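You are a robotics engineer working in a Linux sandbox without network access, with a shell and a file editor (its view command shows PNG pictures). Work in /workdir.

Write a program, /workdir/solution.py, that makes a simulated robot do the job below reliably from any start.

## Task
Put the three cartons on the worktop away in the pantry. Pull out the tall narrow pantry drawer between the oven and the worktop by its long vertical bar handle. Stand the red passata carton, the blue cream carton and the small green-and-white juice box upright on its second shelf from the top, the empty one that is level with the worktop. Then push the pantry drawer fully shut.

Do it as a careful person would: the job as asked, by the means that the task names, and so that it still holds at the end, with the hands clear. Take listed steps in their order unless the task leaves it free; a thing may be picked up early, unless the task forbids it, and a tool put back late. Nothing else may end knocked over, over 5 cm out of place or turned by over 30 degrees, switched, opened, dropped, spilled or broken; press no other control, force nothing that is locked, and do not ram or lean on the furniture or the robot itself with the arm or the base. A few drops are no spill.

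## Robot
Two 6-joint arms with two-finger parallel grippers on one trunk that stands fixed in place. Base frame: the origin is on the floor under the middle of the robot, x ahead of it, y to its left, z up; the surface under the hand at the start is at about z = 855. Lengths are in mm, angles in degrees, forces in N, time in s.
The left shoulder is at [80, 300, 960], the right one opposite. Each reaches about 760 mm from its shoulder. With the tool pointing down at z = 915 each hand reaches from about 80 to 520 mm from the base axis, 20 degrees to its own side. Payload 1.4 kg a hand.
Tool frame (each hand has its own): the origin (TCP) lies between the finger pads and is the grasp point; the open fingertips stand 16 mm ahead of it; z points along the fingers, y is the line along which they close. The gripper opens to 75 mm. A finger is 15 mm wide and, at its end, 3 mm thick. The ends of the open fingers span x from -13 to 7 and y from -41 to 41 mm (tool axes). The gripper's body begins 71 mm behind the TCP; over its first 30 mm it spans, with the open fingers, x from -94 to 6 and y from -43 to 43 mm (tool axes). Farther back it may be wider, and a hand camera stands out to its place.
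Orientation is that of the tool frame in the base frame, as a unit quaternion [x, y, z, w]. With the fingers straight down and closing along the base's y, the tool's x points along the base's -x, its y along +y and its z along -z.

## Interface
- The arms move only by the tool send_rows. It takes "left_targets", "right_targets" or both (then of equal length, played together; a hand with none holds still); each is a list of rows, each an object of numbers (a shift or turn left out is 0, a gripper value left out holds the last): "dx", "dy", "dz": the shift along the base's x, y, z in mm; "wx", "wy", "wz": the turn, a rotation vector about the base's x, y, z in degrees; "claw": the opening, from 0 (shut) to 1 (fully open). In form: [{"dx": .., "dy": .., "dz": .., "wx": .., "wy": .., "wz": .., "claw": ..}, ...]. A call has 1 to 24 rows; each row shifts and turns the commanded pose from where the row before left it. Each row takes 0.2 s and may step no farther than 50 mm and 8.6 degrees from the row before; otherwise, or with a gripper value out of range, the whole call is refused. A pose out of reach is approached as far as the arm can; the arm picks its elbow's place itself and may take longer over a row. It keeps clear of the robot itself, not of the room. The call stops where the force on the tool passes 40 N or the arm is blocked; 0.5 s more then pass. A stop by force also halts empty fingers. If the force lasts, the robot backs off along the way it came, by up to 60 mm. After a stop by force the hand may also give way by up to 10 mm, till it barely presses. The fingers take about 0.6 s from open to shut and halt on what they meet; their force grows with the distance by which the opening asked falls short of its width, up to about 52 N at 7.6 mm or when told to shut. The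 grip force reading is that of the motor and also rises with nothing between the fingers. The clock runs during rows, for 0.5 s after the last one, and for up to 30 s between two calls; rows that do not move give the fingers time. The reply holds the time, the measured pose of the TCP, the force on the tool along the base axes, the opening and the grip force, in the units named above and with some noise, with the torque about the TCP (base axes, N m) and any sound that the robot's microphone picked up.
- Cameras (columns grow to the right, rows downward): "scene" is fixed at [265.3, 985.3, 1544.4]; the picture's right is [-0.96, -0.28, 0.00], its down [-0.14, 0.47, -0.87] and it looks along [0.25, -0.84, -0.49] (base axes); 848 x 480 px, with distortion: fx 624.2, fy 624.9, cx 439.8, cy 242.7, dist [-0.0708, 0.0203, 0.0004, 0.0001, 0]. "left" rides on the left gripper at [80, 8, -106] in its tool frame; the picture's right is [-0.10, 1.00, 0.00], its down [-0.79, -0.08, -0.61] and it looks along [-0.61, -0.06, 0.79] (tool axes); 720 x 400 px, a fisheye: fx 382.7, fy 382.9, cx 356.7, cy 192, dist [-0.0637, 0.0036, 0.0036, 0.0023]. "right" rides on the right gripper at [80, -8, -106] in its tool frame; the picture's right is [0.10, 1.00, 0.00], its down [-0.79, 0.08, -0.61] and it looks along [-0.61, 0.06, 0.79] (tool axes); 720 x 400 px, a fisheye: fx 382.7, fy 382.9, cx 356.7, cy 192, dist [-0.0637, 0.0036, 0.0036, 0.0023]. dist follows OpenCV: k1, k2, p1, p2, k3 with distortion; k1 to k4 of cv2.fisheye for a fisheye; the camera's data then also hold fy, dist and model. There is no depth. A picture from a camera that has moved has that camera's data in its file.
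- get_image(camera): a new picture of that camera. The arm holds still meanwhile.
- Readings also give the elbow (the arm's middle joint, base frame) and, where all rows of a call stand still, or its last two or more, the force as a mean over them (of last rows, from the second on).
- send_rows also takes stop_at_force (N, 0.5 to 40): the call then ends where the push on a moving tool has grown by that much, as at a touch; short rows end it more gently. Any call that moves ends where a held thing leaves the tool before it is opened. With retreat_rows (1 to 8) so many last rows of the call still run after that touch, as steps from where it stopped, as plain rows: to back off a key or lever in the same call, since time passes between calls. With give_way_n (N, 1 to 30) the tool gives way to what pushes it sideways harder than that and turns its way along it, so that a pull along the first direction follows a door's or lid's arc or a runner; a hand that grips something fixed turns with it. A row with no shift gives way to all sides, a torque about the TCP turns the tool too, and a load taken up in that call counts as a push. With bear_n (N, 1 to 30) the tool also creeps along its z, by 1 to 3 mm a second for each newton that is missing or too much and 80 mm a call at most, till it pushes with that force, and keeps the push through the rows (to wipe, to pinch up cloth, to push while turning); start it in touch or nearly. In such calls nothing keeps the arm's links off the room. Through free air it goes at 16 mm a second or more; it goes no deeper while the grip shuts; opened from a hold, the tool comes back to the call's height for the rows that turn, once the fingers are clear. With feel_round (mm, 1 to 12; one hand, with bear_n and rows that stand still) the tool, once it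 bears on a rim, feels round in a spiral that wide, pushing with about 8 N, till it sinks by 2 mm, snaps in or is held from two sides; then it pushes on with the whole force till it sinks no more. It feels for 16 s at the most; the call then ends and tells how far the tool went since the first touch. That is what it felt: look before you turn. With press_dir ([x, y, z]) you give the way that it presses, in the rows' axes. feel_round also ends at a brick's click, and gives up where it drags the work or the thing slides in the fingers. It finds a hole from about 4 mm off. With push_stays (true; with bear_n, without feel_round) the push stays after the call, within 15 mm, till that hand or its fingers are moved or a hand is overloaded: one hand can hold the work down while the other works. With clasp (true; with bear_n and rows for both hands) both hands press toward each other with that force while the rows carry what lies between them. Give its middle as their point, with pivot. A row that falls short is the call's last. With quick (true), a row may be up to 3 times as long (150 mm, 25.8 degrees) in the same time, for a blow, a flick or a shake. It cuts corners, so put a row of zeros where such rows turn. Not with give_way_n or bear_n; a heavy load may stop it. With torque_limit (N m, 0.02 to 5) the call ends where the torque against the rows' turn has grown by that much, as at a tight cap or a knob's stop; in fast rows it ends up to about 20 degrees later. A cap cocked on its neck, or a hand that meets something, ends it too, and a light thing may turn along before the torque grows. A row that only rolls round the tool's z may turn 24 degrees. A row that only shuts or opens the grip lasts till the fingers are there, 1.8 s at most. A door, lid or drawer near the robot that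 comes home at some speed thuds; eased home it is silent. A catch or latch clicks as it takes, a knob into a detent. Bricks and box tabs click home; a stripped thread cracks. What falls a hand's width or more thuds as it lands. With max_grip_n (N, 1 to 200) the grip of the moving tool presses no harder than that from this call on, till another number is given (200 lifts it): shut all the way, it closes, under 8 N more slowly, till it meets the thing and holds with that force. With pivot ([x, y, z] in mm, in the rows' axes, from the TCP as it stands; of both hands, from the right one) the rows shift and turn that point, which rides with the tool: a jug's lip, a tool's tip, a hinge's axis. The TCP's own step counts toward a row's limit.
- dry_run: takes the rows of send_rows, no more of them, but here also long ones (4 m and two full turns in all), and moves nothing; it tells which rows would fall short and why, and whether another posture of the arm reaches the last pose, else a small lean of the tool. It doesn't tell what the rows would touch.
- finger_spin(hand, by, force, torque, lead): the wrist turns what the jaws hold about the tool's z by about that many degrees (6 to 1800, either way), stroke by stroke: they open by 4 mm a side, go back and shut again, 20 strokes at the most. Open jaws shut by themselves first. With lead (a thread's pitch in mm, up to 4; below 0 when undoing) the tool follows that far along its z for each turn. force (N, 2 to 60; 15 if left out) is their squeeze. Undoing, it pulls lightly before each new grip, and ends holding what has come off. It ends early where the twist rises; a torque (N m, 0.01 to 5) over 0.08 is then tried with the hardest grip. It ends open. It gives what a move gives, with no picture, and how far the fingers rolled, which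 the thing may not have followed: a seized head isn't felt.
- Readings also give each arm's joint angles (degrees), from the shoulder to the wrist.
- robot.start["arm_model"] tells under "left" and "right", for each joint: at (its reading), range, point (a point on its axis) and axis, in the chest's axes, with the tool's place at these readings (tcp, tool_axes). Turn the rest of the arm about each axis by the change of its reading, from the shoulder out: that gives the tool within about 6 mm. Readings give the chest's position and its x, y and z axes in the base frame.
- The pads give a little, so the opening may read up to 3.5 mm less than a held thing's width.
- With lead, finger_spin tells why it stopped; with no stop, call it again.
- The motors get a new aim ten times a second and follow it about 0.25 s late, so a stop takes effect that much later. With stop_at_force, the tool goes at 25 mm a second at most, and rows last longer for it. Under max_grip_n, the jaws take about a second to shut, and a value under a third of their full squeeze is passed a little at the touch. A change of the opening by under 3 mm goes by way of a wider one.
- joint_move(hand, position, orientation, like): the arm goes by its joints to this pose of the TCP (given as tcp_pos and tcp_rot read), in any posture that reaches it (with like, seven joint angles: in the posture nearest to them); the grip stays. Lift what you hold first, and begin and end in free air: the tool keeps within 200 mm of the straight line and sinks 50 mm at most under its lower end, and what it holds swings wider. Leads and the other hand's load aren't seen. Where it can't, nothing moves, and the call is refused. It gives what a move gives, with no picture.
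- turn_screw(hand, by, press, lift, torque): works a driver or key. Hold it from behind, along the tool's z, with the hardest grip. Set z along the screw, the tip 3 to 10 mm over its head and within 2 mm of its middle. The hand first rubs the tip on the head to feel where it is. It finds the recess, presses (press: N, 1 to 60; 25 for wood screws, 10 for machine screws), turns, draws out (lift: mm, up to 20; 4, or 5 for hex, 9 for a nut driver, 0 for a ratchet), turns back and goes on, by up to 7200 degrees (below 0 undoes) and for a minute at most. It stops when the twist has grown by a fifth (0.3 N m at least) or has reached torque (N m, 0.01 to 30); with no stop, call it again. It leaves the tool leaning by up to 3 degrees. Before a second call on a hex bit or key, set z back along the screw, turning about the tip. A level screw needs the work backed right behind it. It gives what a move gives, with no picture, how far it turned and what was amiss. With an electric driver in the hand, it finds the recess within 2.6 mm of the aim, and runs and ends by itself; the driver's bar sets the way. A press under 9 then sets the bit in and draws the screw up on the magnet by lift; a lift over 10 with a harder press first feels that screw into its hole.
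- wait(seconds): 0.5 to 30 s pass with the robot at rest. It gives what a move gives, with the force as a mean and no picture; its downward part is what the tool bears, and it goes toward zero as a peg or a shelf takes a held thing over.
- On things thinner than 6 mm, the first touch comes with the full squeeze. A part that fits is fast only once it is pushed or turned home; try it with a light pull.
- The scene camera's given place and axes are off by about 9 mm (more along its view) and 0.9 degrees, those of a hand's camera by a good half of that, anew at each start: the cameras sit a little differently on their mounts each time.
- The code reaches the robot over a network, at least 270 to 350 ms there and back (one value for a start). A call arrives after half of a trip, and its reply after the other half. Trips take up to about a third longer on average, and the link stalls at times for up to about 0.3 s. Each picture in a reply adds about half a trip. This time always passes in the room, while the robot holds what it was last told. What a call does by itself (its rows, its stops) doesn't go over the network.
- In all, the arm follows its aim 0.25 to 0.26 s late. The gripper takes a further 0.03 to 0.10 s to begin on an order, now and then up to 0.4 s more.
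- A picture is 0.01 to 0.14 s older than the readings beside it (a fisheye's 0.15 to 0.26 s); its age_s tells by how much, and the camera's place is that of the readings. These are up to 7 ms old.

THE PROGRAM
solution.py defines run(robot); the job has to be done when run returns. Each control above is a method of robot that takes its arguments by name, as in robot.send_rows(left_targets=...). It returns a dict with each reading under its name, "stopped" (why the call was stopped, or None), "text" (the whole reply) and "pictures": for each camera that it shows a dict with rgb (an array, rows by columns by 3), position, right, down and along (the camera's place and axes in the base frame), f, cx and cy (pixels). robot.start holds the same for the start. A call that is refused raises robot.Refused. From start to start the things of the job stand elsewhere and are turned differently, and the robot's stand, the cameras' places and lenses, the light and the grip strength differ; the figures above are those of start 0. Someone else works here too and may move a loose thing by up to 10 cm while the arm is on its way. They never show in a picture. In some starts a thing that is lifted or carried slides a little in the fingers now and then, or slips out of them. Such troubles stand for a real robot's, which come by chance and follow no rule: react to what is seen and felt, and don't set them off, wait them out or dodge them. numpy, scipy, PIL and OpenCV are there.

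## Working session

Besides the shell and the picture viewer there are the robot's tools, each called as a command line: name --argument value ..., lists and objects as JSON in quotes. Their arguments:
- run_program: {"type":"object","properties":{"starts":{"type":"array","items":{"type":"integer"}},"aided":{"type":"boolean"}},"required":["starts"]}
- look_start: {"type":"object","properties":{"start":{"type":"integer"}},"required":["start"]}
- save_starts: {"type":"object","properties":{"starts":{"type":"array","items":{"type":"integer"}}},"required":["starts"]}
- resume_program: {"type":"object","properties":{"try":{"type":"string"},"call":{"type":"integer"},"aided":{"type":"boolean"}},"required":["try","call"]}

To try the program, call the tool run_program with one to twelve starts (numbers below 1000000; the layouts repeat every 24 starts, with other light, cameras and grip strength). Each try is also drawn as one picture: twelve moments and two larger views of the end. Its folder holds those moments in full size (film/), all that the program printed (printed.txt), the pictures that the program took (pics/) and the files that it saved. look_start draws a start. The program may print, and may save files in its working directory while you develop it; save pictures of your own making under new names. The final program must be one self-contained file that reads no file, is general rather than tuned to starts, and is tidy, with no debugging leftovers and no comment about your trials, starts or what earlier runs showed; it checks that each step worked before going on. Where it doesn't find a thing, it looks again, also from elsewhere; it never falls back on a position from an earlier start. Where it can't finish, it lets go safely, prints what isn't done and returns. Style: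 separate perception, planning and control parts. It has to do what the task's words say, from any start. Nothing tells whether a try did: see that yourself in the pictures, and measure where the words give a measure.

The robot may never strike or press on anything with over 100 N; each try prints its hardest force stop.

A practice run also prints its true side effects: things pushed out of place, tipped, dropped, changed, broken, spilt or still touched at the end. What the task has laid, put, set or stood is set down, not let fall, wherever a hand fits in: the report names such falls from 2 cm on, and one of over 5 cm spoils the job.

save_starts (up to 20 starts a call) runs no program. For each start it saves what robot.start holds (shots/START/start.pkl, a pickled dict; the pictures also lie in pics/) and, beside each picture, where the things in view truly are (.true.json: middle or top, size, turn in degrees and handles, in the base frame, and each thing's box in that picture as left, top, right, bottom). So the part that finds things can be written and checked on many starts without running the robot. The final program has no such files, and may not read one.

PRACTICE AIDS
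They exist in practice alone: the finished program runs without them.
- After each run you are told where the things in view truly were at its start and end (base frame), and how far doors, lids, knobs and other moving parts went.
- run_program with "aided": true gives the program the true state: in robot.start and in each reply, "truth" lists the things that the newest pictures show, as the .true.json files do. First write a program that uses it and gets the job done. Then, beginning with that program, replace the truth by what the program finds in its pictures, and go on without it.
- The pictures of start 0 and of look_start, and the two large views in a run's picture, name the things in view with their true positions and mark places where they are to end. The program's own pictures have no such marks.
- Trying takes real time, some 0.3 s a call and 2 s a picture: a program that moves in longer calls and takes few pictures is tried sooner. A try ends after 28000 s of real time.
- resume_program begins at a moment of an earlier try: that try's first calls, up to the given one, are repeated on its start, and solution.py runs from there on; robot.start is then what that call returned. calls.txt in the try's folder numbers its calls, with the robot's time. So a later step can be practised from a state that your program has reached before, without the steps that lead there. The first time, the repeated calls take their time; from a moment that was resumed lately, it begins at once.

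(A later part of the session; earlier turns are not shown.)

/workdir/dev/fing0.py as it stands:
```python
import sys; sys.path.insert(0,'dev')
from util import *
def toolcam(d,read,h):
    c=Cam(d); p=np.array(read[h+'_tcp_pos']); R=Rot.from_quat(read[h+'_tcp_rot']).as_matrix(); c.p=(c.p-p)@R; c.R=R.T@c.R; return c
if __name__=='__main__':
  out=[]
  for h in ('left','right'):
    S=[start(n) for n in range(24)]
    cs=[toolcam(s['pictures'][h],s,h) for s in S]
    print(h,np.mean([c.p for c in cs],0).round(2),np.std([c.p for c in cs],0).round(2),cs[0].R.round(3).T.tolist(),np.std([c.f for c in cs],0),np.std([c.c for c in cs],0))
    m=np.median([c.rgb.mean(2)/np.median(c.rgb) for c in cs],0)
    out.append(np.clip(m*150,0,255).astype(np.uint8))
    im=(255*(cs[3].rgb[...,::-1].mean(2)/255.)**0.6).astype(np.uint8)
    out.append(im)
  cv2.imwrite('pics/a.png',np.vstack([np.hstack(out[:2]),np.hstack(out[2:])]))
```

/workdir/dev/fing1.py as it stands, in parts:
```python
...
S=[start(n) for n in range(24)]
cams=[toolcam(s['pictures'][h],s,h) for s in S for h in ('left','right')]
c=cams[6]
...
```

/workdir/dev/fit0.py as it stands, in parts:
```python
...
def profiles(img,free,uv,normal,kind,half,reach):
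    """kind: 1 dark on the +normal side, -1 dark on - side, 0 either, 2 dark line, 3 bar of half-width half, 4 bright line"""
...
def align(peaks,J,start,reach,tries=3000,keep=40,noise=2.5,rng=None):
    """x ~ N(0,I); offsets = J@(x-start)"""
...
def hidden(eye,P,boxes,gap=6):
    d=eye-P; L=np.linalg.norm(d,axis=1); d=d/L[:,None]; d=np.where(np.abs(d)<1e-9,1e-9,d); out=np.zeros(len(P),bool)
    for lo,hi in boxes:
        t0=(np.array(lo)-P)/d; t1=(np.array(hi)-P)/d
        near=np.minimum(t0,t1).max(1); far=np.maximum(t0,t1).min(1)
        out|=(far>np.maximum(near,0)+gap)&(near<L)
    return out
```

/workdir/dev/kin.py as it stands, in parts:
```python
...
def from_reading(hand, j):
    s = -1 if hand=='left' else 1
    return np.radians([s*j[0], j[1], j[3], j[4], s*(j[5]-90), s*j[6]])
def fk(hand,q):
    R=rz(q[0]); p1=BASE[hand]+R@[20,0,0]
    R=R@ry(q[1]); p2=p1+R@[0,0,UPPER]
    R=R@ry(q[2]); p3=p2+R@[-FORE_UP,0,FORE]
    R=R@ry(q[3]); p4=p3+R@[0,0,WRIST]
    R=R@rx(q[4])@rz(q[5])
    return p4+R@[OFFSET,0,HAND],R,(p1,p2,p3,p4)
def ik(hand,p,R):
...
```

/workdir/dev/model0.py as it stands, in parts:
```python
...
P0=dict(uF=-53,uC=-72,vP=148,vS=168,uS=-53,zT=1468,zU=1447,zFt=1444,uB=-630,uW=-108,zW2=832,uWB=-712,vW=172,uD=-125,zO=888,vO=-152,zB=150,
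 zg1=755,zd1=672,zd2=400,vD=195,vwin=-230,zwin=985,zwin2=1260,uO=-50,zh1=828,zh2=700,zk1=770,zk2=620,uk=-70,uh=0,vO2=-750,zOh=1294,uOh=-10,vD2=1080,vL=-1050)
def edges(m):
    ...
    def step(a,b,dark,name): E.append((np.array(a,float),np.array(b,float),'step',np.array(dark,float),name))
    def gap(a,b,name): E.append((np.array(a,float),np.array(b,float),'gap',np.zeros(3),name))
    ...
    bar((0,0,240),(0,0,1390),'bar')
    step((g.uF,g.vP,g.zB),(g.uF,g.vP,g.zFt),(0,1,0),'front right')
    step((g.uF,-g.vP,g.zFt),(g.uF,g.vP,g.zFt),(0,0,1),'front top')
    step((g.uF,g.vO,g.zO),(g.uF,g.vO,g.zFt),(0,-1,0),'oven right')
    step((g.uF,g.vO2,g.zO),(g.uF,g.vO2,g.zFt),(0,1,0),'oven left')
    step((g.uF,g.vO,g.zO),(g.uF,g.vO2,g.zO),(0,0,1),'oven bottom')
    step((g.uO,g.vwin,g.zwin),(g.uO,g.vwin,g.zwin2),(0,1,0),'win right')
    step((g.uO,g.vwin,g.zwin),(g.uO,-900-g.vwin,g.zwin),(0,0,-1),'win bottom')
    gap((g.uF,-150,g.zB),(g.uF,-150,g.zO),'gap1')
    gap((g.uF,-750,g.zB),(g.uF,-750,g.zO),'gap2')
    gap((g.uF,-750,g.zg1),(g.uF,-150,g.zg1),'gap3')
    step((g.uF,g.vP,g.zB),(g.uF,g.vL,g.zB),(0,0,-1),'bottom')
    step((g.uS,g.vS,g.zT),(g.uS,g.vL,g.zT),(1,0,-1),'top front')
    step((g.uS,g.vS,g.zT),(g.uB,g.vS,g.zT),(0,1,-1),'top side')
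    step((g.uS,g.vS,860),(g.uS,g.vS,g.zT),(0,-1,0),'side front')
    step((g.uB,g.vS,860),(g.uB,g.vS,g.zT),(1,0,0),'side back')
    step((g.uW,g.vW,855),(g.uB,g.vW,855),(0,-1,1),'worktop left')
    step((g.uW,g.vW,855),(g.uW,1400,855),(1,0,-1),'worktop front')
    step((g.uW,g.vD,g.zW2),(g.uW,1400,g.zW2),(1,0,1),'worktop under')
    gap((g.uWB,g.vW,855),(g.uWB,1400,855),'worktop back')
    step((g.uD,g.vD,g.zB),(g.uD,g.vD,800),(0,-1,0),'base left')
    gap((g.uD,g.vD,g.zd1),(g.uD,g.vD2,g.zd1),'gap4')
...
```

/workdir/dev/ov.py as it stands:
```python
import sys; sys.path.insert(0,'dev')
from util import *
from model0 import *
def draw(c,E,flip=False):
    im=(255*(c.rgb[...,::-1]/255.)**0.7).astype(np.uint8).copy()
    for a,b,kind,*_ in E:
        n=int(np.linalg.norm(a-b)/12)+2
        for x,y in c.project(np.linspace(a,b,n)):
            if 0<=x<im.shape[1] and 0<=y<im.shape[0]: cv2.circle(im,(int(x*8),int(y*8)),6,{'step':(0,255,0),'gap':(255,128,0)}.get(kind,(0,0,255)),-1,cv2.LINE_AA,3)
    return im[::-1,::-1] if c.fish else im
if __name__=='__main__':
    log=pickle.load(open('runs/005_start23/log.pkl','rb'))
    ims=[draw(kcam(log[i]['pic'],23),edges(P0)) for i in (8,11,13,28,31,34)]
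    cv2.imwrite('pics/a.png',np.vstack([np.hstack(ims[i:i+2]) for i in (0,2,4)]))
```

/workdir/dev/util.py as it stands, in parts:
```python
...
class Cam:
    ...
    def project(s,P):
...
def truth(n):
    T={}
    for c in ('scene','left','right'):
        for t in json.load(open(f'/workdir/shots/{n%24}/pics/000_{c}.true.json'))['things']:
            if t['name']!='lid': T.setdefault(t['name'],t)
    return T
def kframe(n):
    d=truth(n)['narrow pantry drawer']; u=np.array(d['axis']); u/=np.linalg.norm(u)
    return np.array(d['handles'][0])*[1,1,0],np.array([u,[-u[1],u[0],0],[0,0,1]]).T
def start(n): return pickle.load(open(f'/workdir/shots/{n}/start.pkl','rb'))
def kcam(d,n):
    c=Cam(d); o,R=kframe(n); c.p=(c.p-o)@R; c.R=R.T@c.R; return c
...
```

View /workdir/pics/a.png

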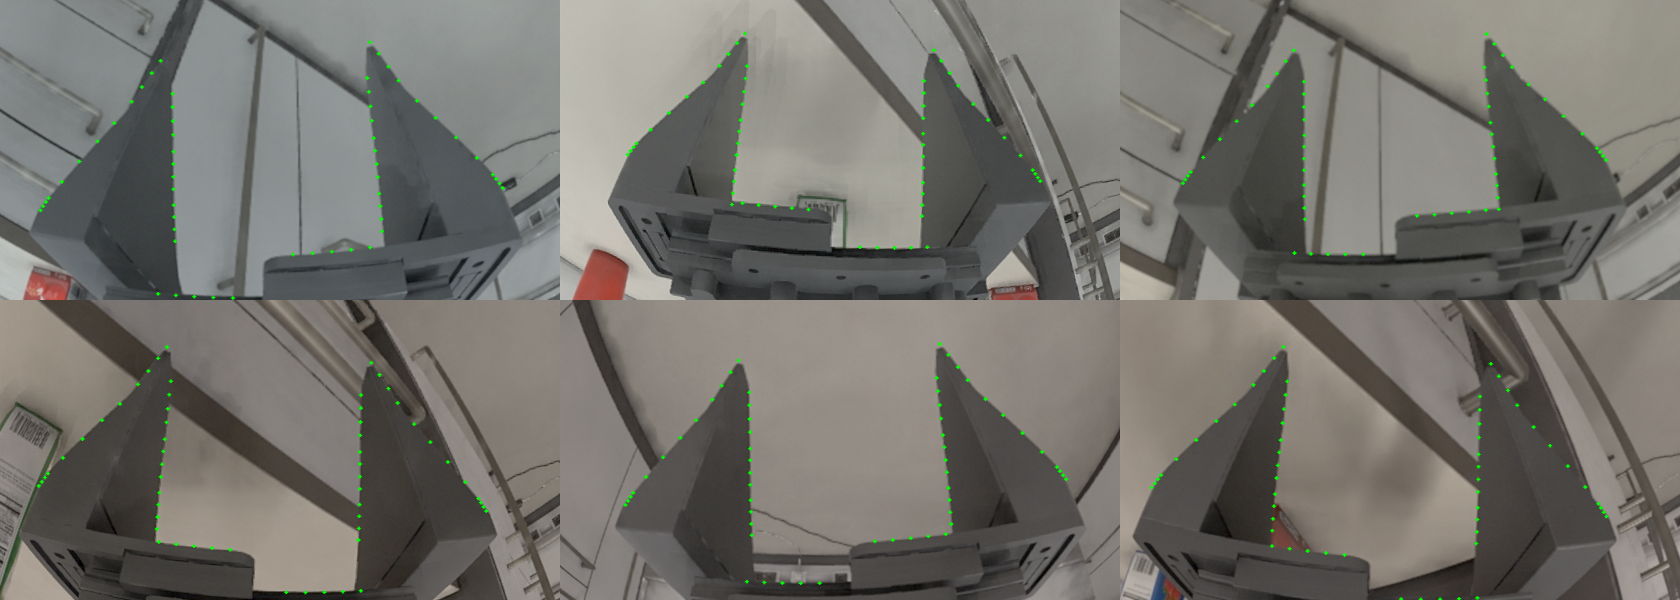

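```bash
cd /workdir
cat > dev/ba.py <<'E'
import sys; sys.path.insert(0,'dev')
from util import *
from fit0 import *
from model0 import *
from fing0 import toolcam
from ov import draw
import copy
def moved(c,x):
    d=copy.copy(c); d.p=c.p+c.R@x[:3]; d.R=c.R@Rot.from_rotvec(x[3:6]).as_matrix(); return d
def finger_pts(side,w=75):
    P=[];T=[];D=[]
    for s in (1,-1):
        inner=np.array([[x,s*(w/2-1.1),z] for x,z in ((-1.2,12),(-15.7,-5),(-26.4,-22),(-36.9,-38))])
        outer=np.array([[11.9,s*(w/2+y),z] for y,z in ((-1.6,14),(4.4,-18.4),(18.3,-51.8))])
        for line,dark in ((inner,(0,s,0)),(outer,(0,-s,0))):
            for a,b in zip(line,line[1:]):
                for f in (0.15,0.38,0.62,0.85): P.append(a+(b-a)*f); T.append((b-a)/np.linalg.norm(b-a)); D.append(dark)
    for y in (8,12,16,20,24): P.append([7.6,side*y,-64]); T.append([0,1,0]); D.append([0,0,-1])
    for y in (-4,-8,-12,-16,-20): P.append([7.7,side*y,-74]); T.append([0,1,0]); D.append([0,0,-1])
    return np.array(P),np.array(T),np.array(D,float)
def mount(cs,side):
    sig=np.array([3,3,6,.005,.005,.005]); P,T,D=finger_pts(side); c=cs[0]
    uv=c.project(P); t=c.project(P+T*.5)-uv; t/=np.linalg.norm(t,axis=1)[:,None]; n=np.c_[-t[:,1],t[:,0]]
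    kind=np.sign(((c.project(P+D)-uv)*n).sum(1)); x=np.zeros(6)
    for it in range(2):
        uv=moved(c,x*sig).project(P)
        J=np.stack([((moved(c,(x+e*.1)*sig).project(P)-uv)*n).sum(1)*10 for e in np.eye(6)],1)
        pk=np.mean([profiles(k.rgb.mean(2).astype(np.float32),np.ones(k.rgb.shape[:2],np.float32),uv,n,kind,np.zeros(len(P)),40) for k in cs],0)
        x,H,a,tg,sc=align(pk,J,x,40,tries=3000*(it==0),noise=1.0)
    return x*sig
def handmask(c,w=75):
    m=np.ones((400,720),np.uint8)
    for s in (1,-1):
        P=np.array([[-1.2,w/2-1.1,16],[11.9,w/2-1,17],[-15.7,w/2-1.1,-5],[-37,w/2-1.1,-38],[-60,w/2-1,-70],[11.9,w/2+18.3,-51.8],[11.9,w/2+24,-68],[9,w/2+15,-85]])*[1,s,1]
        cv2.fillConvexPoly(m,cv2.convexHull(c.project(P).astype(np.int32)),0)
    P=np.array([[7.6,y,-64] for y in np.linspace(-60,60,9)]+[[7.6,y,-110] for y in np.linspace(60,-60,9)])
    cv2.fillPoly(m,[c.project(P).astype(np.int32)],0)
    yy,xx=np.mgrid[:400,:720]; m[np.hypot(xx-c.c[0],yy-c.c[1])>375]=0
    return cv2.erode(m,np.ones((9,9),np.uint8)).astype(np.float32)
def boxes(m):
    g=type('G',(),m)
    return [((g.uB+2,g.vL,100),(g.uF-2,g.vS-2,g.zT-2)),((g.uWB,g.vW,g.zW2+2),(g.uW-2,2000,853)),((g.uWB,g.vW,0),(g.uD-2,2000,850))]
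def samples(E,fr):
    P=np.concatenate([a+(b-a)*f[:,None] for (a,b,*_),f in zip(E,fr)])
    return P
def attrs(E,fr):
    idx=np.concatenate([[i]*len(f) for i,f in enumerate(fr)]).astype(int)
    T=np.array([(b-a)/np.linalg.norm(b-a) for a,b,*_ in E])[idx]; D=np.array([e[3] for e in E])[idx]; K=np.array([e[2] for e in E])[idx]
    return idx,T,D,K
def pick(c,E,bx,free):
    fr=[]
    for a,b,*_ in E:
        f=np.linspace(0.02,0.98,200); P=a+(b-a)*f[:,None]; uv=c.project(P); h,w=free.shape
        ok=(uv[:,0]>3)&(uv[:,0]<w-4)&(uv[:,1]>3)&(uv[:,1]<h-4)&~hidden(c.p,P,bx)
        ok[ok]=free[uv[ok,1].astype(int),uv[ok,0].astype(int)]>0
        L=np.r_[0,np.cumsum(np.minimum(np.linalg.norm(np.diff(uv,axis=0),axis=1),50))]//9
        fr.append(f[ok&np.r_[False,np.diff(L)>0]])
    return fr
def fitpose(c0,x,sig,m,free,reach,tries,edges=edges,boxes=boxes):
    E=edges(m); c=moved(c0,x*sig); fr=pick(c,E,boxes(m),free); P=samples(E,fr); idx,T,D,K=attrs(E,fr)
    uv=c.project(P); t=c.project(P+T)-uv; t/=np.linalg.norm(t,axis=1)[:,None]; n=np.c_[-t[:,1],t[:,0]]
    kind=np.where(K=='step',np.sign(((c.project(P+D)-uv)*n).sum(1)),np.select([K=='gap',K=='bar',K=='rail'],[2,3,4],0))
    side=np.cross(T,P-c.p); side/=np.linalg.norm(side,axis=1)[:,None]
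    half=np.abs(((c.project(P+side*m.get('rbar',7.5))-uv)*n).sum(1))*(K=='bar')
    J=np.stack([((moved(c0,(x+e*.05)*sig).project(P)-uv)*n).sum(1)*20 for e in np.eye(6)],1)
    pk=profiles(c.rgb.mean(2).astype(np.float32),free,uv,n,kind,half,reach)
    x1,H,a,tg,sc=align(pk,J,x,reach,tries=tries)
    d=J@(x1-x); grid=np.arange(pk.shape[1])/2-reach
    w=pk*np.exp(-(grid[None]-d[:,None])**2/2/fitpose.gate**2); a2=w.sum(1); tg=(w*grid).sum(1)/(a2+1e-9)
    return x1,dict(fr=fr,q=uv+n*tg[:,None],n=n,ok=a2>0.25,idx=idx,good=(a>0.25).mean(),H=H)
fitpose.gate=3
def bundle(V,m,free_keys,edges=edges):
    keys=list(free_keys); nk=len(keys); N=nk+6*len(V); H=np.zeros((N,N)); b=np.zeros(N)
    Es=[edges(m)]+[edges({**m,k:m[k]+0.5}) for k in keys]; stats={}
    for i,v in enumerate(V):
        o=v['obs']; 
        def r(E,x): return ((moved(v['c'],x*v['sig']).project(samples(E,o['fr']))-o['q'])*o['n']).sum(1)
        r0=r(Es[0],v['x']); w=o['ok']/(1+(r0/1.5)**2)/4*(o['good']>0.3)
        J=np.stack([(r(E,v['x'])-r0)*2 for E in Es[1:]]+[(r(Es[0],v['x']+e*.02)-r0)*50 for e in np.eye(6)],1)
        ix=np.r_[np.arange(nk),nk+6*i+np.arange(6)]
        H[np.ix_(ix,ix)]+=J.T@(J*w[:,None]); b[ix]-=J.T@(w*r0)
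        H[ix[nk:],ix[nk:]]+=1; b[ix[nk:]]-=v['x']
        for j,rr,ok in zip(o['idx'],r0,o['ok']): stats.setdefault(Es[0][j][4],[]).append((abs(rr),ok))
    H[np.arange(nk),np.arange(nk)]+=1/15**2
    d=np.linalg.solve(H,b)
    for k,dk in zip(keys,d): m[k]+=dk
    for i,v in enumerate(V): v['x']=v['x']+d[nk+6*i:nk+6*i+6]
    return {k:(len(s),round(np.mean([o for _,o in s]),2),round(float(np.median([r for r,o in s if o] or [9])),2)) for k,s in stats.items()},dict(zip(keys,np.sqrt(np.diag(np.linalg.inv(H)))[:nk].round(1)))
def handviews(log,n):
    V=[]
    for h,side in (('left',1),('right',-1)):
        L=[e for e in log if e['cam']==h]
        if not L: continue
        tc=[toolcam(e['pic'],e['read'],h) for e in L]; mt=mount(tc,side); print(h,'mount',mt.round(3))
        free=handmask(moved(tc[0],mt))
        V+=[dict(c=moved(kcam(e['pic'],n),mt),sig=np.array([10,10,10,.04,.04,.04]),x=np.zeros(6),free=free,e=e,hand=h,n=n) for e in L]
    return V
if __name__=='__main__':
    V=[dict(c=kcam(start(n)['pictures']['scene'],n),sig=np.array([5,5,10,.01,.01,.01]),x=np.zeros(6),free=np.ones((480,848),np.float32)) for n in range(24)]
    V+=handviews(pickle.load(open('runs/005_start23/log.pkl','rb')),23)
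    m={k:float(v) for k,v in P0.items()}
    keys='uF vP vS uS zT zFt uB uW zW2 uWB vW uD zO vO zB zg1 zd1 zd2 vD vwin zwin vO2'.split()
    for it in range(7):
        fitpose.gate=[4,4,3,3,2,2,2][it]
        for v in V:
            if it in (0,2,4): v['x'],_=fitpose(v['c'],v['x'],v['sig'],m,v['free'],50 if v['c'].fish else 30,4000)
            v['x'],v['obs']=fitpose(v['c'],v['x'],v['sig'],m,v['free'],12,0)
        st,sd=bundle(V,m,keys)
        print({k:round(float(m[k]),1) for k in keys}); 
    print(st); print(sd); print([round(float(v['obs']['good']),2) for v in V])
    pickle.dump((V,m),open('dev/ba1.pkl','wb'))
E
time python3 dev/ba.py | sed 's/np.float64//g'
```

```text
left mount [ 5.260e-01  2.473e+00  5.573e+00 -2.000e-03 -0.000e+00 -0.000e+00]
right mount [ 9.100e-02 -9.680e-01 -1.229e+00 -1.000e-03 -2.000e-03 -3.000e-03]
{'uF': -52.6, 'vP': 146.0, 'vS': 166.3, 'uS': -50.5, 'zT': 1464.0, 'zFt': 1439.9, 'uB': -629.0, 'uW': -103.6, 'zW2': 828.9, 'uWB': -703.8, 'vW': 172.8, 'uD': -119.9, 'zO': 881.2, 'vO': -151.1, 'zB': 151.4, 'zg1': 751.7, 'zd1': 670.9, 'zd2': 396.0, 'vD': 193.6, 'vwin': -230.2, 'zwin': 978.2, 'vO2': -763.5}
{'uF': -52.4, 'vP': 145.2, 'vS': 165.2, 'uS': -48.6, 'zT': 1463.1, 'zFt': 1438.8, 'uB': -628.8, 'uW': -101.2, 'zW2': 827.6, 'uWB': -701.3, 'vW': 172.8, 'uD': -115.7, 'zO': 878.2, 'vO': -150.4, 'zB': 150.1, 'zg1': 749.6, 'zd1': 671.3, 'zd2': 389.6, 'vD': 192.9, 'vwin': -230.6, 'zwin': 975.1, 'vO2': -769.5}
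{'uF': -51.8, 'vP': 144.7, 'vS': 164.5, 'uS': -47.7, 'zT': 1466.4, 'zFt': 1441.4, 'uB': -630.8, 'uW': -100.4, 'zW2': 827.1, 'uWB': -703.5, 'vW': 172.0, 'uD': -112.6, 'zO': 876.6, 'vO': -148.9, 'zB': 147.0, 'zg1': 748.1, 'zd1': 672.5, 'zd2': 382.1, 'vD': 192.9, 'vwin': -231.3, 'zwin': 973.2, 'vO2': -771.8}
{'uF': -51.3, 'vP': 144.6, 'vS': 164.3, 'uS': -46.8, 'zT': 1467.1, 'zFt': 1442.0, 'uB': -630.9, 'uW': -99.9, 'zW2': 826.8, 'uWB': -703.6, 'vW': 171.6, 'uD': -109.7, 'zO': 876.0, 'vO': -147.4, 'zB': 145.7, 'zg1': 747.4, 'zd1': 674.0, 'zd2': 380.4, 'vD': 193.1, 'vwin': -231.7, 'zwin': 972.2, 'vO2': -771.6}
{'uF': -50.8, 'vP': 144.6, 'vS': 164.2, 'uS': -46.4, 'zT': 1467.8, 'zFt': 1442.7, 'uB': -630.8, 'uW': -99.9, 'zW2': 826.7, 'uWB': -704.1, 'vW': 170.9, 'uD': -107.2, 'zO': 875.9, 'vO': -146.4, 'zB': 146.2, 'zg1': 747.1, 'zd1': 675.8, 'zd2': 382.3, 'vD': 193.9, 'vwin': -231.9, 'zwin': 972.1, 'vO2': -770.3}
{'uF': -50.6, 'vP': 144.6, 'vS': 164.2, 'uS': -46.2, 'zT': 1468.0, 'zFt': 1442.9, 'uB': -630.7, 'uW': -100.0, 'zW2': 826.7, 'uWB': -704.2, 'vW': 170.6, 'uD': -105.9, 'zO': 876.0, 'vO': -146.2, 'zB': 146.8, 'zg1': 747.1, 'zd1': 676.7, 'zd2': 383.8, 'vD': 194.2, 'vwin': -231.9, 'zwin': 972.1, 'vO2': -769.7}
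{'uF': -50.6, 'vP': 144.6, 'vS': 164.2, 'uS': -46.1, 'zT': 1468.0, 'zFt': 1442.9, 'uB': -630.7, 'uW': -100.1, 'zW2': 826.7, 'uWB': -704.3, 'vW': 170.4, 'uD': -105.4, 'zO': 876.0, 'vO': -146.2, 'zB': 147.1, 'zg1': 747.2, 'zd1': 677.2, 'zd2': 384.5, 'vD': 194.4, 'vwin': -231.9, 'zwin': 972.2, 'vO2': -769.4}
{'bar': (1952, (0.93), 0.18), 'front right': (2013, (0.92), 0.17), 'oven right': (1212, (0.98), 0.15), 'oven bottom': (527, (0.98), 0.12), 'win right': (626, (0.93), 0.16), 'win bottom': (360, (0.96), 0.23), 'gap1': (488, (0.82), 0.48), 'gap3': (483, (0.94), 0.12), 'side front': (1726, (0.61), 0.59), 'worktop front': (1231, (0.87), 0.14), 'worktop under': (1026, (0.62), 0.2), 'worktop back': (1102, (0.87), 0.21), 'base left': (305, (0.76), 0.19), 'gap4': (599, (0.8), 0.13), 'gap5': (337, (0.64), 0.14), 'front top': (315, (0.85), 0.2), 'oven left': (457, (0.97), 0.16), 'gap2': (485, (0.52), 1.16), 'bottom': (535, (0.86), 0.14), 'side back': (887, (0.92), 0.15), 'worktop left': (609, (0.74), 0.23), 'top front': (600, (0.79), 0.24), 'top side': (610, (0.82), 0.12)}
{'uF': (0.2), 'vP': (0.3), 'vS': (0.3), 'uS': (0.2), 'zT': (0.8), 'zFt': (0.8), 'uB': (0.9), 'uW': (0.4), 'zW2': (0.3), 'uWB': (1.0), 'vW': (0.6), 'uD': (0.5), 'zO': (0.6), 'vO': (0.3), 'zB': (1.7), 'zg1': (0.7), 'zd1': (0.7), 'zd2': (1.3), 'vD': (0.6), 'vwin': (0.4), 'zwin': (0.6), 'vO2': (1.8)}
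[0.81, 0.5, 0.82, 0.62, 0.57, 0.71, 0.83, 0.83, 0.71, 0.7, 0.76, 0.76, 0.78, 0.83, 0.75, 0.77, 0.68, 0.82, 0.87, 0.82, 0.81, 0.64, 0.71, 0.83, 0.78, 0.92, 0.85, 0.82, 0.94, 0.97, 0.9, 0.88, 0.75, 0.96, 0.69, 0.94, 0.82, 0.84, 0.82, 0.94, 0.94, 0.84, 0.9, 0.7, 0.78, 0.67, 0.68, 0.82, 0.79, 0.75, 0.78, 0.75, 0.88, 0.73, 0.76, 0.72, 0.89, 0.83, 0.8, 0.8, 0.67, 0.68, 0.77, 0.89]
real	0m48.255s
user	1m7.596s
sys	0m1.845s
```

```bash
cd /workdir; python3 - <<'E'
s=open('dev/model0.py').read()
s=s.replace("vL=-1050)","vL=-1050,vg1=-147,vg2=-770,uT=-48,vT=165,vS2=165)")
s=s.replace("gap((g.uF,-150,g.zB),(g.uF,-150,g.zO)","gap((g.uF,g.vg1,g.zB),(g.uF,g.vg1,g.zO)").replace("gap((g.uF,-750,g.zB),(g.uF,-750,g.zO)","gap((g.uF,g.vg2,g.zB),(g.uF,g.vg2,g.zO)")
s=s.replace("step((g.uS,g.vS,g.zT),(g.uS,g.vL,g.zT)","step((g.uT,g.vS,g.zT),(g.uT,g.vL,g.zT)").replace("step((g.uS,g.vS,g.zT),(g.uB,g.vS,g.zT)","step((g.uS,g.vT,g.zT),(g.uB,g.vT,g.zT)")
open('dev/model0.py','w').write(s)
E
cat > dev/ba2.py <<'E'
from ba import *
from kin import *
V,m=pickle.load(open('dev/ba1.pkl','rb')); m={**P0,**m}
keys='uF vP vS uS zT zFt uB uW zW2 uWB vW uD zO vO zB zg1 zd1 zd2 vD vwin zwin vO2 vg1 vg2 uT vT uO'.split()
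for it in range(6):
    fitpose.gate=2
    for v in V:
        if it in (1,): v['x'],_=fitpose(v['c'],v['x'],v['sig'],m,v['free'],50 if v['c'].fish else 30,4000)
        v['x'],v['obs']=fitpose(v['c'],v['x'],v['sig'],m,v['free'],12,0)
    st,sd=bundle(V,m,keys)
print({k:round(float(m[k]),1) for k in keys}); print(st)
pickle.dump((V,m),open('dev/ba2.pkl','wb'))
X=np.array([v['x']*v['sig'] for v in V[:24]]); print(X.mean(0),X.std(0))
np.set_printoptions(linewidth=200,suppress=True,precision=1)
for v in V[24:]:
    h=v['hand']; rd=v['e']['read']; o,K=kframe(v['n']); c0=v['c']; c1=moved(c0,v['x']*v['sig'])
    p=(np.array(rd[h+'_tcp_pos'])-o)@K; R=K.T@Rot.from_quat(rd[h+'_tcp_rot']).as_matrix()
    dR=c1.R@c0.R.T; pt=c1.p+dR@(p-c0.p); Rt=dR@R
    q=from_reading(h,rd[h+'_joint angles']); qt=ik(h,K@pt+o,K@Rt)
    C=np.linalg.inv(v['obs']['H'])
    print(h[0],np.degrees(q).round(),'dp',K@(pt-p),'dw',np.degrees(Rot.from_matrix(R.T@Rt).as_rotvec()),'dq',np.degrees(qt-q),'sd',np.sqrt(np.diag(C))[:3]*10)
ims=[draw(moved(V[i]['c'],V[i]['x']*V[i]['sig']),edges(m)) for i in (24,29,47,50)]
cv2.imwrite('pics/a.png',np.vstack([np.hstack(ims[i:i+2]) for i in (0,2)]))
E
PYTHONPATH=dev python3 dev/ba2.py | sed 's/np.float64//g'
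```

```text
Traceback (most recent call last):
  File "/workdir/dev/ba2.py", line 1, in <module>
    from ba import *
  File "/workdir/dev/ba.py", line 2, in <module>
    from util import *
  File "/workdir/dev/util.py", line 1, in <module>
    import json,pickle,numpy as np,cv2
ModuleNotFoundError: No module named 'cv2'
```

View /workdir/pics/a.png

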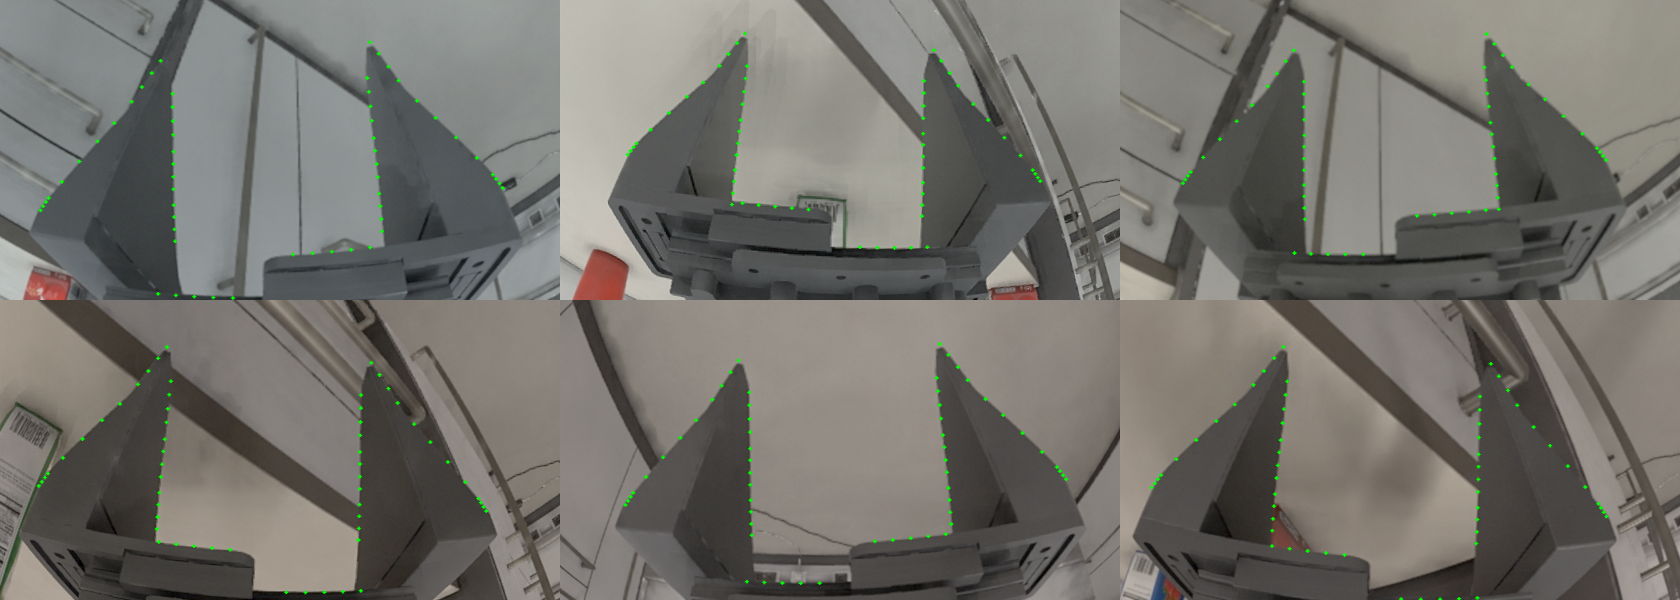

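```bash
cd /workdir; python3 dev/ba2.py | sed 's/np.float64//g'
```

```text
{'uF': -50.1, 'vP': 145.0, 'vS': 164.1, 'uS': -43.6, 'zT': 1467.7, 'zFt': 1442.9, 'uB': -630.3, 'uW': -99.9, 'zW2': 826.6, 'uWB': -703.7, 'vW': 170.5, 'uD': -104.2, 'zO': 876.2, 'vO': -145.7, 'zB': 146.0, 'zg1': 747.4, 'zd1': 677.9, 'zd2': 385.5, 'vD': 195.0, 'vwin': -230.8, 'zwin': 972.8, 'vO2': -769.8, 'vg1': -147.7, 'vg2': -771.8, 'uT': -48.7, 'vT': 164.8, 'uO': -48.9}
{'bar': (1955, (0.93), 0.15), 'front right': (2016, (0.91), 0.21), 'oven right': (1210, (0.97), 0.15), 'oven bottom': (526, (0.97), 0.11), 'win right': (627, (0.94), 0.15), 'win bottom': (361, (0.93), 0.16), 'gap1': (486, (0.82), 0.12), 'gap3': (484, (0.94), 0.09), 'side front': (1727, (0.66), 0.76), 'worktop front': (1230, (0.86), 0.13), 'worktop under': (1025, (0.62), 0.2), 'worktop back': (1103, (0.87), 0.21), 'base left': (307, (0.77), 0.21), 'gap4': (598, (0.8), 0.11), 'gap5': (337, (0.64), 0.13), 'front top': (323, (0.82), 0.12), 'oven left': (459, (0.97), 0.16), 'gap2': (479, (0.68), 0.17), 'bottom': (533, (0.86), 0.12), 'side back': (886, (0.92), 0.14), 'worktop left': (607, (0.73), 0.22), 'top front': (602, (0.78), 0.13), 'top side': (614, (0.83), 0.09)}
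[-4.69738811e-01 -4.60263061e-01  1.07764074e+00 -4.78788542e-04
 -7.25659630e-04 -1.07880509e-03] [5.57095836e+00 3.58541675e+00 1.02790617e+01 8.36916090e-03
 9.42349901e-03 6.77973493e-03]
l [-21.   6.  67.  70.   2. -23.] dp [ 1.  -1.   6.7] dw [ 2.1 -1.8 -1.4] dq [ 0.8 -1.7  1.6 -2.4  1.8 -1. ] sd [1.4 3.4 2.2]
l [-7. 35. 47. 73. 38. 59.] dp [-1.5 -0.6  9.2] dw [-0.5 -2.2 -0.2] dq [ 0.6 -1.6  1.5 -1.5  1.8 -0.9] sd [3.  2.6 1.5]
l [ 1.  2. 95. 36. 29. 15.] dp [-1.4 -0.2  9.6] dw [ 1.  -2.5 -0.3] dq [ 0.9 -1.4  0.9 -1.7  2.3 -0.9] sd [1.1 2.4 1.4]
l [-25.   6.  59.  68.  23.  12.] dp [-2.3 -2.   8.2] dw [ 0.8 -2.4 -0.5] dq [ 0.2 -1.5  1.4 -2.2  1.4 -1.2] sd [1.9 4.1 1.6]
l [ -0.  -5. 108.   9.  24.  15.] dp [-6.1  0.6 13.3] dw [ 1.  -2.3 -0.3] dq [ 1.  -1.8  0.3 -0.5  2.5 -0.9] sd [1.3 4.7 2. ]
l [ 4. 17. 80. 15. 34. -9.] dp [-7.1  3.   9.6] dw [ 1.9 -1.9 -0. ] dq [ 1.1 -2.   2.5 -2.8  2.7 -1.1] sd [1.3 3.8 1. ]
l [ 4. 17. 89. 17. 42. 31.] dp [-7.   4.3 12.6] dw [ 0.5 -2.2  0. ] dq [ 1.3 -1.9  1.  -0.6  2.8 -0.5] sd [2.7 3.  1.1]
l [-32.  14.  71.  55.  27.  49.] dp [3.5 1.1 5.9] dw [ 0.1 -2.5 -0.3] dq [ 1.4 -0.2 -0.1 -0.8  2.7  0. ] sd [3.  4.9 2.3]
l [-36.  -2.  84.  52.  12.  36.] dp [-3.1 -3.4  7.6] dw [ 0.  -2.4 -0.9] dq [ 0.1 -1.1  0.5 -1.3  1.5 -1.3] sd [3.1 4.2 2.9]
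l [ 7. -0. 73. 70. 41. 55.] dp [-1.4  0.1 11.4] dw [-0.5 -2.4  0.1] dq [ 1.1 -0.6 -1.  -0.1  2.3 -0.4] sd [2.5 3.3 1.7]
l [-30. -16. 112.   7.  -6.  10.] dp [-7.3  1.2 18.2] dw [ 0.9 -2.7 -0.3] dq [ 0.4 -2.1 -0.5  0.1  1.8  0.1] sd [2.5 6.8 2.6]
l [-40. -10.  99.  65.  -6.  12.] dp [-1.  -5.1  4.4] dw [ 1.1 -2.5 -1.8] dq [ 0.3 -1.3  0.6 -1.5  1.8 -1.3] sd [2.8 1.7 1.7]
l [-40.  11.  61.  53.  -9. -19.] dp [-1.9 -2.3  6.1] dw [ 1.9 -1.7 -1.3] dq [ 0.2 -1.8  2.4 -2.8  1.2 -0.9] sd [1.2 4.8 1.6]
l [-30. -29. 118.  34.  13.  30.] dp [-5.3 -3.7 11.2] dw [ 0.4 -2.4 -0.7] dq [-0.2 -1.3 -0.5 -0.1  1.3 -1.3] sd [2.4 2.6 1.5]
l [-3. 11. 67. 38. 38.  4.] dp [-4.4  1.2 12.4] dw [ 1.2 -2.  -0.1] dq [ 0.9 -1.1  0.2 -1.3  2.1 -1.2] sd [2.  5.1 2.3]
l [15. 22. 65. 74. 47. 68.] dp [-2.5  1.6 10.8] dw [-1.  -2.2  0. ] dq [ 1.1 -1.6  0.9 -0.7  2.1 -0.4] sd [2.3 2.6 1.6]
l [-6.  6. 75. 72. 25. 46.] dp [ 1.9 -1.1  8.4] dw [-0.2 -2.7 -0.6] dq [ 0.9 -0.6 -0.3 -0.9  2.2 -0.7] sd [2.3 2.3 1.6]
l [-40. -10. 116.  15.  -8.  12.] dp [-3.7 -2.1  8.1] dw [ 1.  -2.3 -1.3] dq [ 0.2 -1.6  0.8 -1.2  1.6 -1. ] sd [1.6 2.2 1.4]
l [-11.  20.  88.   7.  25.  21.] dp [-6.3  1.7  9.9] dw [ 0.7 -2.3 -0.4] dq [ 0.7 -2.   2.1 -2.1  2.1 -1. ] sd [1.6 2.6 0.9]
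l [-29. -16. 101.  28.  26.  29.] dp [-6.1 -0.9  9.9] dw [ 0.3 -2.2 -0.2] dq [ 0.  -1.4  0.2 -0.9  1.2 -1.1] sd [4.6 4.4 2.5]
r [ 56. -18. 115.  17.  10. -11.] dp [ 3.5 -3.2  1. ] dw [-0.1  1.   1.5] dq [-1.3  0.6 -1.4  1.9 -1.2  1.2] sd [5.4 8.5 3.9]
r [56. 19. 68. 54. 18.  5.] dp [-3.  -5.5 -6.8] dw [-0.1  1.8  1.9] dq [-0.5 -0.2  0.9  1.  -0.6  2.2] sd [3.4 5.8 4. ]
r [49.  3. 91.  2. 27. 16.] dp [4.1 1.1 9.4] dw [-0.1  1.2  0.8] dq [-0.7  1.6 -4.9  4.6 -1.1  1.3] sd [1.5 5.3 3.1]
r [67. 12. 69. 77. 40. 43.] dp [ 3.5 -6.5 -7.5] dw [1.1 1.3 1.6] dq [-1.2 -0.4  1.8 -0.2 -0.5  1.5] sd [1.4 3.2 2.3]
r [ 35. -12. 132. -19.   5.  -4.] dp [2.3 0.5 4.5] dw [-0.3  1.2  2. ] dq [-0.7  0.4 -2.5  3.3 -0.8  2. ] sd [1.5 7.5 3.1]
r [52.  9. 67. 55. 29. 38.] dp [ 3.1 -3.3 -9.1] dw [1.1 1.6 1.6] dq [-1.   0.4  0.6  0.7 -0.9  1.7] sd [1.6 5.9 2.1]
r [ 22. -11. 108.  29. -10.  18.] dp [ 1.5  1.7 -4.1] dw [0.6 1.6 3.1] dq [-0.2  1.6 -1.4  1.7 -0.2  2.7] sd [1.7 2.6 2.5]
r [52.  8. 78. 50. 46. 12.] dp [ 4.7 -2.3 -4.4] dw [0.  1.6 1.2] dq [-1.2  1.2 -1.4  1.6 -1.1  1.6] sd [2.7 5.9 1.9]
r [ 48. -16. 102.  60.  12.  40.] dp [ 3.1 -3.3 -5.7] dw [1.  1.5 2.3] dq [-1.7  1.   0.1  0.6 -1.2  1.2] sd [2.6 2.2 3.6]
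r [49.  3. 65. 58.  5. 16.] dp [  1.3  -5.4 -11.1] dw [0.6 1.7 2.3] dq [-1.1 -0.6  2.4 -0.1 -0.9  1.8] sd [2.  6.8 2.3]
r [60. -9. 91. 36. 29. 27.] dp [  2.3  -3.3 -10. ] dw [0.6 1.6 1.3] dq [-1.1 -0.   1.1  0.5 -1.   1.6] sd [1.6 5.9 2.5]
r [54. 38. 35. 70. 46. 40.] dp [ 4.4 -1.7 -8.9] dw [0.7 1.3 1.1] dq [-0.9  1.3 -0.8  1.  -0.8  1.6] sd [1.1 5.2 1.9]
r [34. -6. 99. 44. -5. 11.] dp [-0.4 -1.7 -6.2] dw [0.4 1.7 2.8] dq [-0.6  0.9 -0.2  1.  -0.3  2.1] sd [1.5 2.  2. ]
r [ 57. -11. 109.  35.  21.  34.] dp [ 3.3 -5.3 -7.4] dw [0.9 1.7 1.9] dq [-1.6  0.4  0.3  0.8 -1.4  1.4] sd [1.8 2.  2.4]
r [ 63. -25. 102.  39.  51.  15.] dp [ 4.1  1.3 -7. ] dw [0.2 1.  0.8] dq [-1.3  0.5  0.5 -0.1 -1.2  1.2] sd [1.7 5.9 3.4]
r [33. -2. 72. 79.  8. -7.] dp [-2.4  1.2 -1.9] dw [-0.4  1.6  2.7] dq [-0.2  1.3 -1.5  1.9 -0.4  2.7] sd [1.3 4.2 2.2]
r [ 53.  -2. 105.  17.  23.   4.] dp [-8.6 -5.9 -7.9] dw [0.3 1.7 1.6] dq [ 0.3 -1.1  1.6  1.5  0.3  2.5] sd [2.4 7.5 2.3]
r [ 64. -22. 137. -16.  43.  16.] dp [ 6.3 -2.9  6.8] dw [-0.1  0.5  0.4] dq [-1.9 -0.3 -1.8  2.5 -2.   0.3] sd [1.6 6.4 3.7]
r [68. -5. 90. 58. 64. 55.] dp [ 5.4 -3.8 -8.8] dw [0.7 0.7 0.8] dq [-1.5 -0.6  2.4 -2.1 -1.1 -0.2] sd [1.4 5.7 2.5]
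r [ 30.  -0.  86.  30.  -8. -16.] dp [ 2.   2.6 -4.7] dw [-0.7  1.9  2.7] dq [-0.2  2.1 -2.9  2.9 -0.3  2.3] sd [3.8 9.  5. ]
```

```bash
cd /workdir; cat > dev/errfit.py <<'E'
from ba import *
from kin import *
from scipy.optimize import least_squares
np.set_printoptions(linewidth=200,suppress=True,precision=2)
def grav(h,q):
    # torque (Nm) about each joint from rough link masses
    def U(q):
        p,R,(p1,p2,p3,p4)=fk(h,q)
        return 9.81e-3*(1.3*(p1+p2)[2]/2+1.0*(p2+p3)[2]/2+0.45*(p3+p4)[2]/2+0.4*p4[2]+0.7*(p4+R[:,2]*70)[2])
    return -np.array([(U(q+e*1e-4)-U(q))/1e-4 for e in np.eye(6)])
def study(V):
  for h in ('left','right'):
    W=[v for v in V if v.get('hand')==h and v['obs']['good']>0.5]
    if not W: continue
    Q=[from_reading(h,v['e']['read'][h+'_joint angles']) for v in W]
    G=[grav(h,q) for q in Q]; Dn=[np.zeros(6)]+[np.sign(b-a) for a,b in zip(Q,Q[1:])]
    def res(z,mode,full=False):
        r=[z[:6]/3,z[6:12]/[1,1,1.5,.2,.2,.2]]; raw=[]
        for v,q,g,dn in zip(W,Q,G,Dn):
            dq=z[:6].copy()
            if 'g' in mode: dq+=z[12:18]*g
            if 'b' in mode: dq+=z[18:24]*dn
            o,K=kframe(v['n']); c0=v['c']; p,R,_=fk(h,q); p1,R1,_=fk(h,q+np.radians(dq)); p=(p-o)@K; p1=(p1-o)@K; dR=K.T@R1@R.T@K
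            cp=p1+dR@(c0.p-p); cR=dR@c0.R
            x=np.r_[c0.R.T@(cp-c0.p)+z[6:9],Rot.from_matrix(c0.R.T@cR).as_rotvec()+np.radians(z[9:12])]/v['sig']
            Lc=np.linalg.cholesky(v['obs']['H']); r.append(Lc.T@(x-v['x'])); raw.append((x-v['x'])*v['sig']*[1,1,1,57.3,57.3,57.3])
        r.append(z[12:]/1)
        return np.array(raw) if full else np.concatenate(r)
    for mode in ('','g','b','gb'):
        s=least_squares(res,np.zeros(24),args=(mode,),loss='soft_l1'); z=s.x
        print(h,mode,'cost',round(s.cost),'dq',z[:6],'mount',z[6:12],'g',z[12:18],'b',z[18:],'rms',np.sqrt((res(z,mode,True)**2).mean(0)))
if __name__=='__main__':
    study(pickle.load(open('dev/ba2.pkl','rb'))[0])
E
python3 dev/errfit.py
```

```text
left  cost 110 dq [ 0.64 -0.7   0.71 -1.81  1.7  -0.95] mount [-1.77  4.26 -2.88 -0.3  -0.23 -0.04] g [0. 0. 0. 0. 0. 0.] b [0. 0. 0. 0. 0. 0.] rms [2.08 3.21 1.37 0.18 0.17 0.2 ]
left g cost 105 dq [ 0.76 -1.3   1.48 -1.91  1.87 -0.85] mount [-1.79  3.93 -1.16 -0.32 -0.19 -0.04] g [ 0.    0.04 -0.07  0.16  0.65  0.  ] b [0. 0. 0. 0. 0. 0.] rms [2.13 3.01 1.39 0.19 0.17 0.18]
left b cost 93 dq [ 0.67 -0.7   0.95 -2.11  1.73 -0.94] mount [-1.79  4.73 -3.12 -0.29 -0.24 -0.05] g [-0.  0.  0.  0.  0.  0.] b [-0.02 -0.12 -0.18 -0.06  0.01 -0.07] rms [2.06 3.04 1.18 0.18 0.16 0.18]
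left gb cost 90 dq [ 0.76 -1.13  1.53 -2.22  1.85 -0.87] mount [-1.79  4.58 -1.83 -0.3  -0.21 -0.05] g [-0.    0.03 -0.05  0.13  0.42 -0.  ] b [-0.03 -0.12 -0.16 -0.03  0.01 -0.07] rms [2.05 2.97 1.17 0.18 0.16 0.17]
right  cost 172 dq [-0.6   0.6  -0.65  2.08 -0.98  2.19] mount [-0.43 -0.28  1.17 -0.27 -0.29 -0.1 ] g [0. 0. 0. 0. 0. 0.] b [0. 0. 0. 0. 0. 0.] rms [2.73 4.72 4.82 0.31 0.27 0.24]
right g cost 169 dq [-0.51  0.33 -0.05  2.24 -0.82  2.29] mount [-0.21 -0.93  2.69 -0.25 -0.25 -0.12] g [-0.    0.   -0.1   0.12  0.66  0.  ] b [0. 0. 0. 0. 0. 0.] rms [2.82 4.59 4.53 0.33 0.28 0.24]
right b cost 145 dq [-0.52  0.51 -0.4   1.98 -0.83  2.29] mount [-0.31 -0.29  1.8  -0.33 -0.23 -0.08] g [ 0. -0. -0.  0. -0. -0.] b [-0.13 -0.04 -0.14 -0.11 -0.19 -0.01] rms [2.78 4.46 4.78 0.31 0.24 0.27]
right gb cost 143 dq [-0.52  0.56  0.06  2.45 -0.73  2.33] mount [-0.38 -0.14  1.59 -0.31 -0.13 -0.04] g [-0.   -0.   -0.08 -0.47  0.02 -0.  ] b [-0.13 -0.08 -0.16 -0.18 -0.18  0.01] rms [2.77 4.4  4.72 0.28 0.25 0.29]
```

```bash
cd /workdir
cat > dev/cv1.py <<'E'
from ba import *
V,m=pickle.load(open('dev/ba2.pkl','rb'))
def boxlines(t,n):
    o,K=kframe(n); a,b,h=t['size']; R=Rot.from_euler('z',t['yaw'],degrees=True).as_matrix()
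    C=np.array([[x*a/2,y*b/2,z] for x in(-1,1) for y in(-1,1) for z in (0,h-8)])@R.T+[*t['centre'][:2],855]
    return (C-o)@K
ims=[]
cand=[]
for i,v in enumerate(V):
    n=v.get('n',i); c=moved(v['c'],v['x']*v['sig'])
    for name in ('passata carton','double cream carton','juice box'):
        C=boxlines(truth(n)[name],n); uv=c.project(C)
        if (uv>5).all() and (uv<np.array(c.rgb.shape[1::-1])-5).all(): cand.append((name,i,np.ptp(uv,axis=0).max(),c,uv))
rows=[]
for name in ('passata carton','double cream carton','juice box'):
    L=sorted([c for c in cand if c[0]==name and c[1]>=24],key=lambda c:-c[2])[:3]+[c for c in cand if c[0]==name and c[1] in (3,8,9,16)]
    row=[]
    for _,i,sz,c,uv in L[:7]:
        mid=(uv.min(0)+uv.max(0))/2; s=230/(sz*1.15); s2=-s if c.fish else s
        M=np.array([[s2,0,120-s2*mid[0]],[0,s2,130-s2*mid[1]]]); im=cv2.warpAffine((255*(c.rgb[...,::-1]/255.)**0.75).astype(np.uint8),M,(240,260),flags=cv2.INTER_CUBIC)
        for x,y in uv@M[:,:2].T+M[:,2]: cv2.circle(im,(int(x),int(y)),2,(0,255,255),-1)
        row.append(im)
    rows.append(np.hstack(row+[np.zeros_like(row[0])]*(7-len(row))))
cv2.imwrite('pics/a.png',np.vstack(rows))
E
python3 dev/cv1.py
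```

```text
(no output)
```

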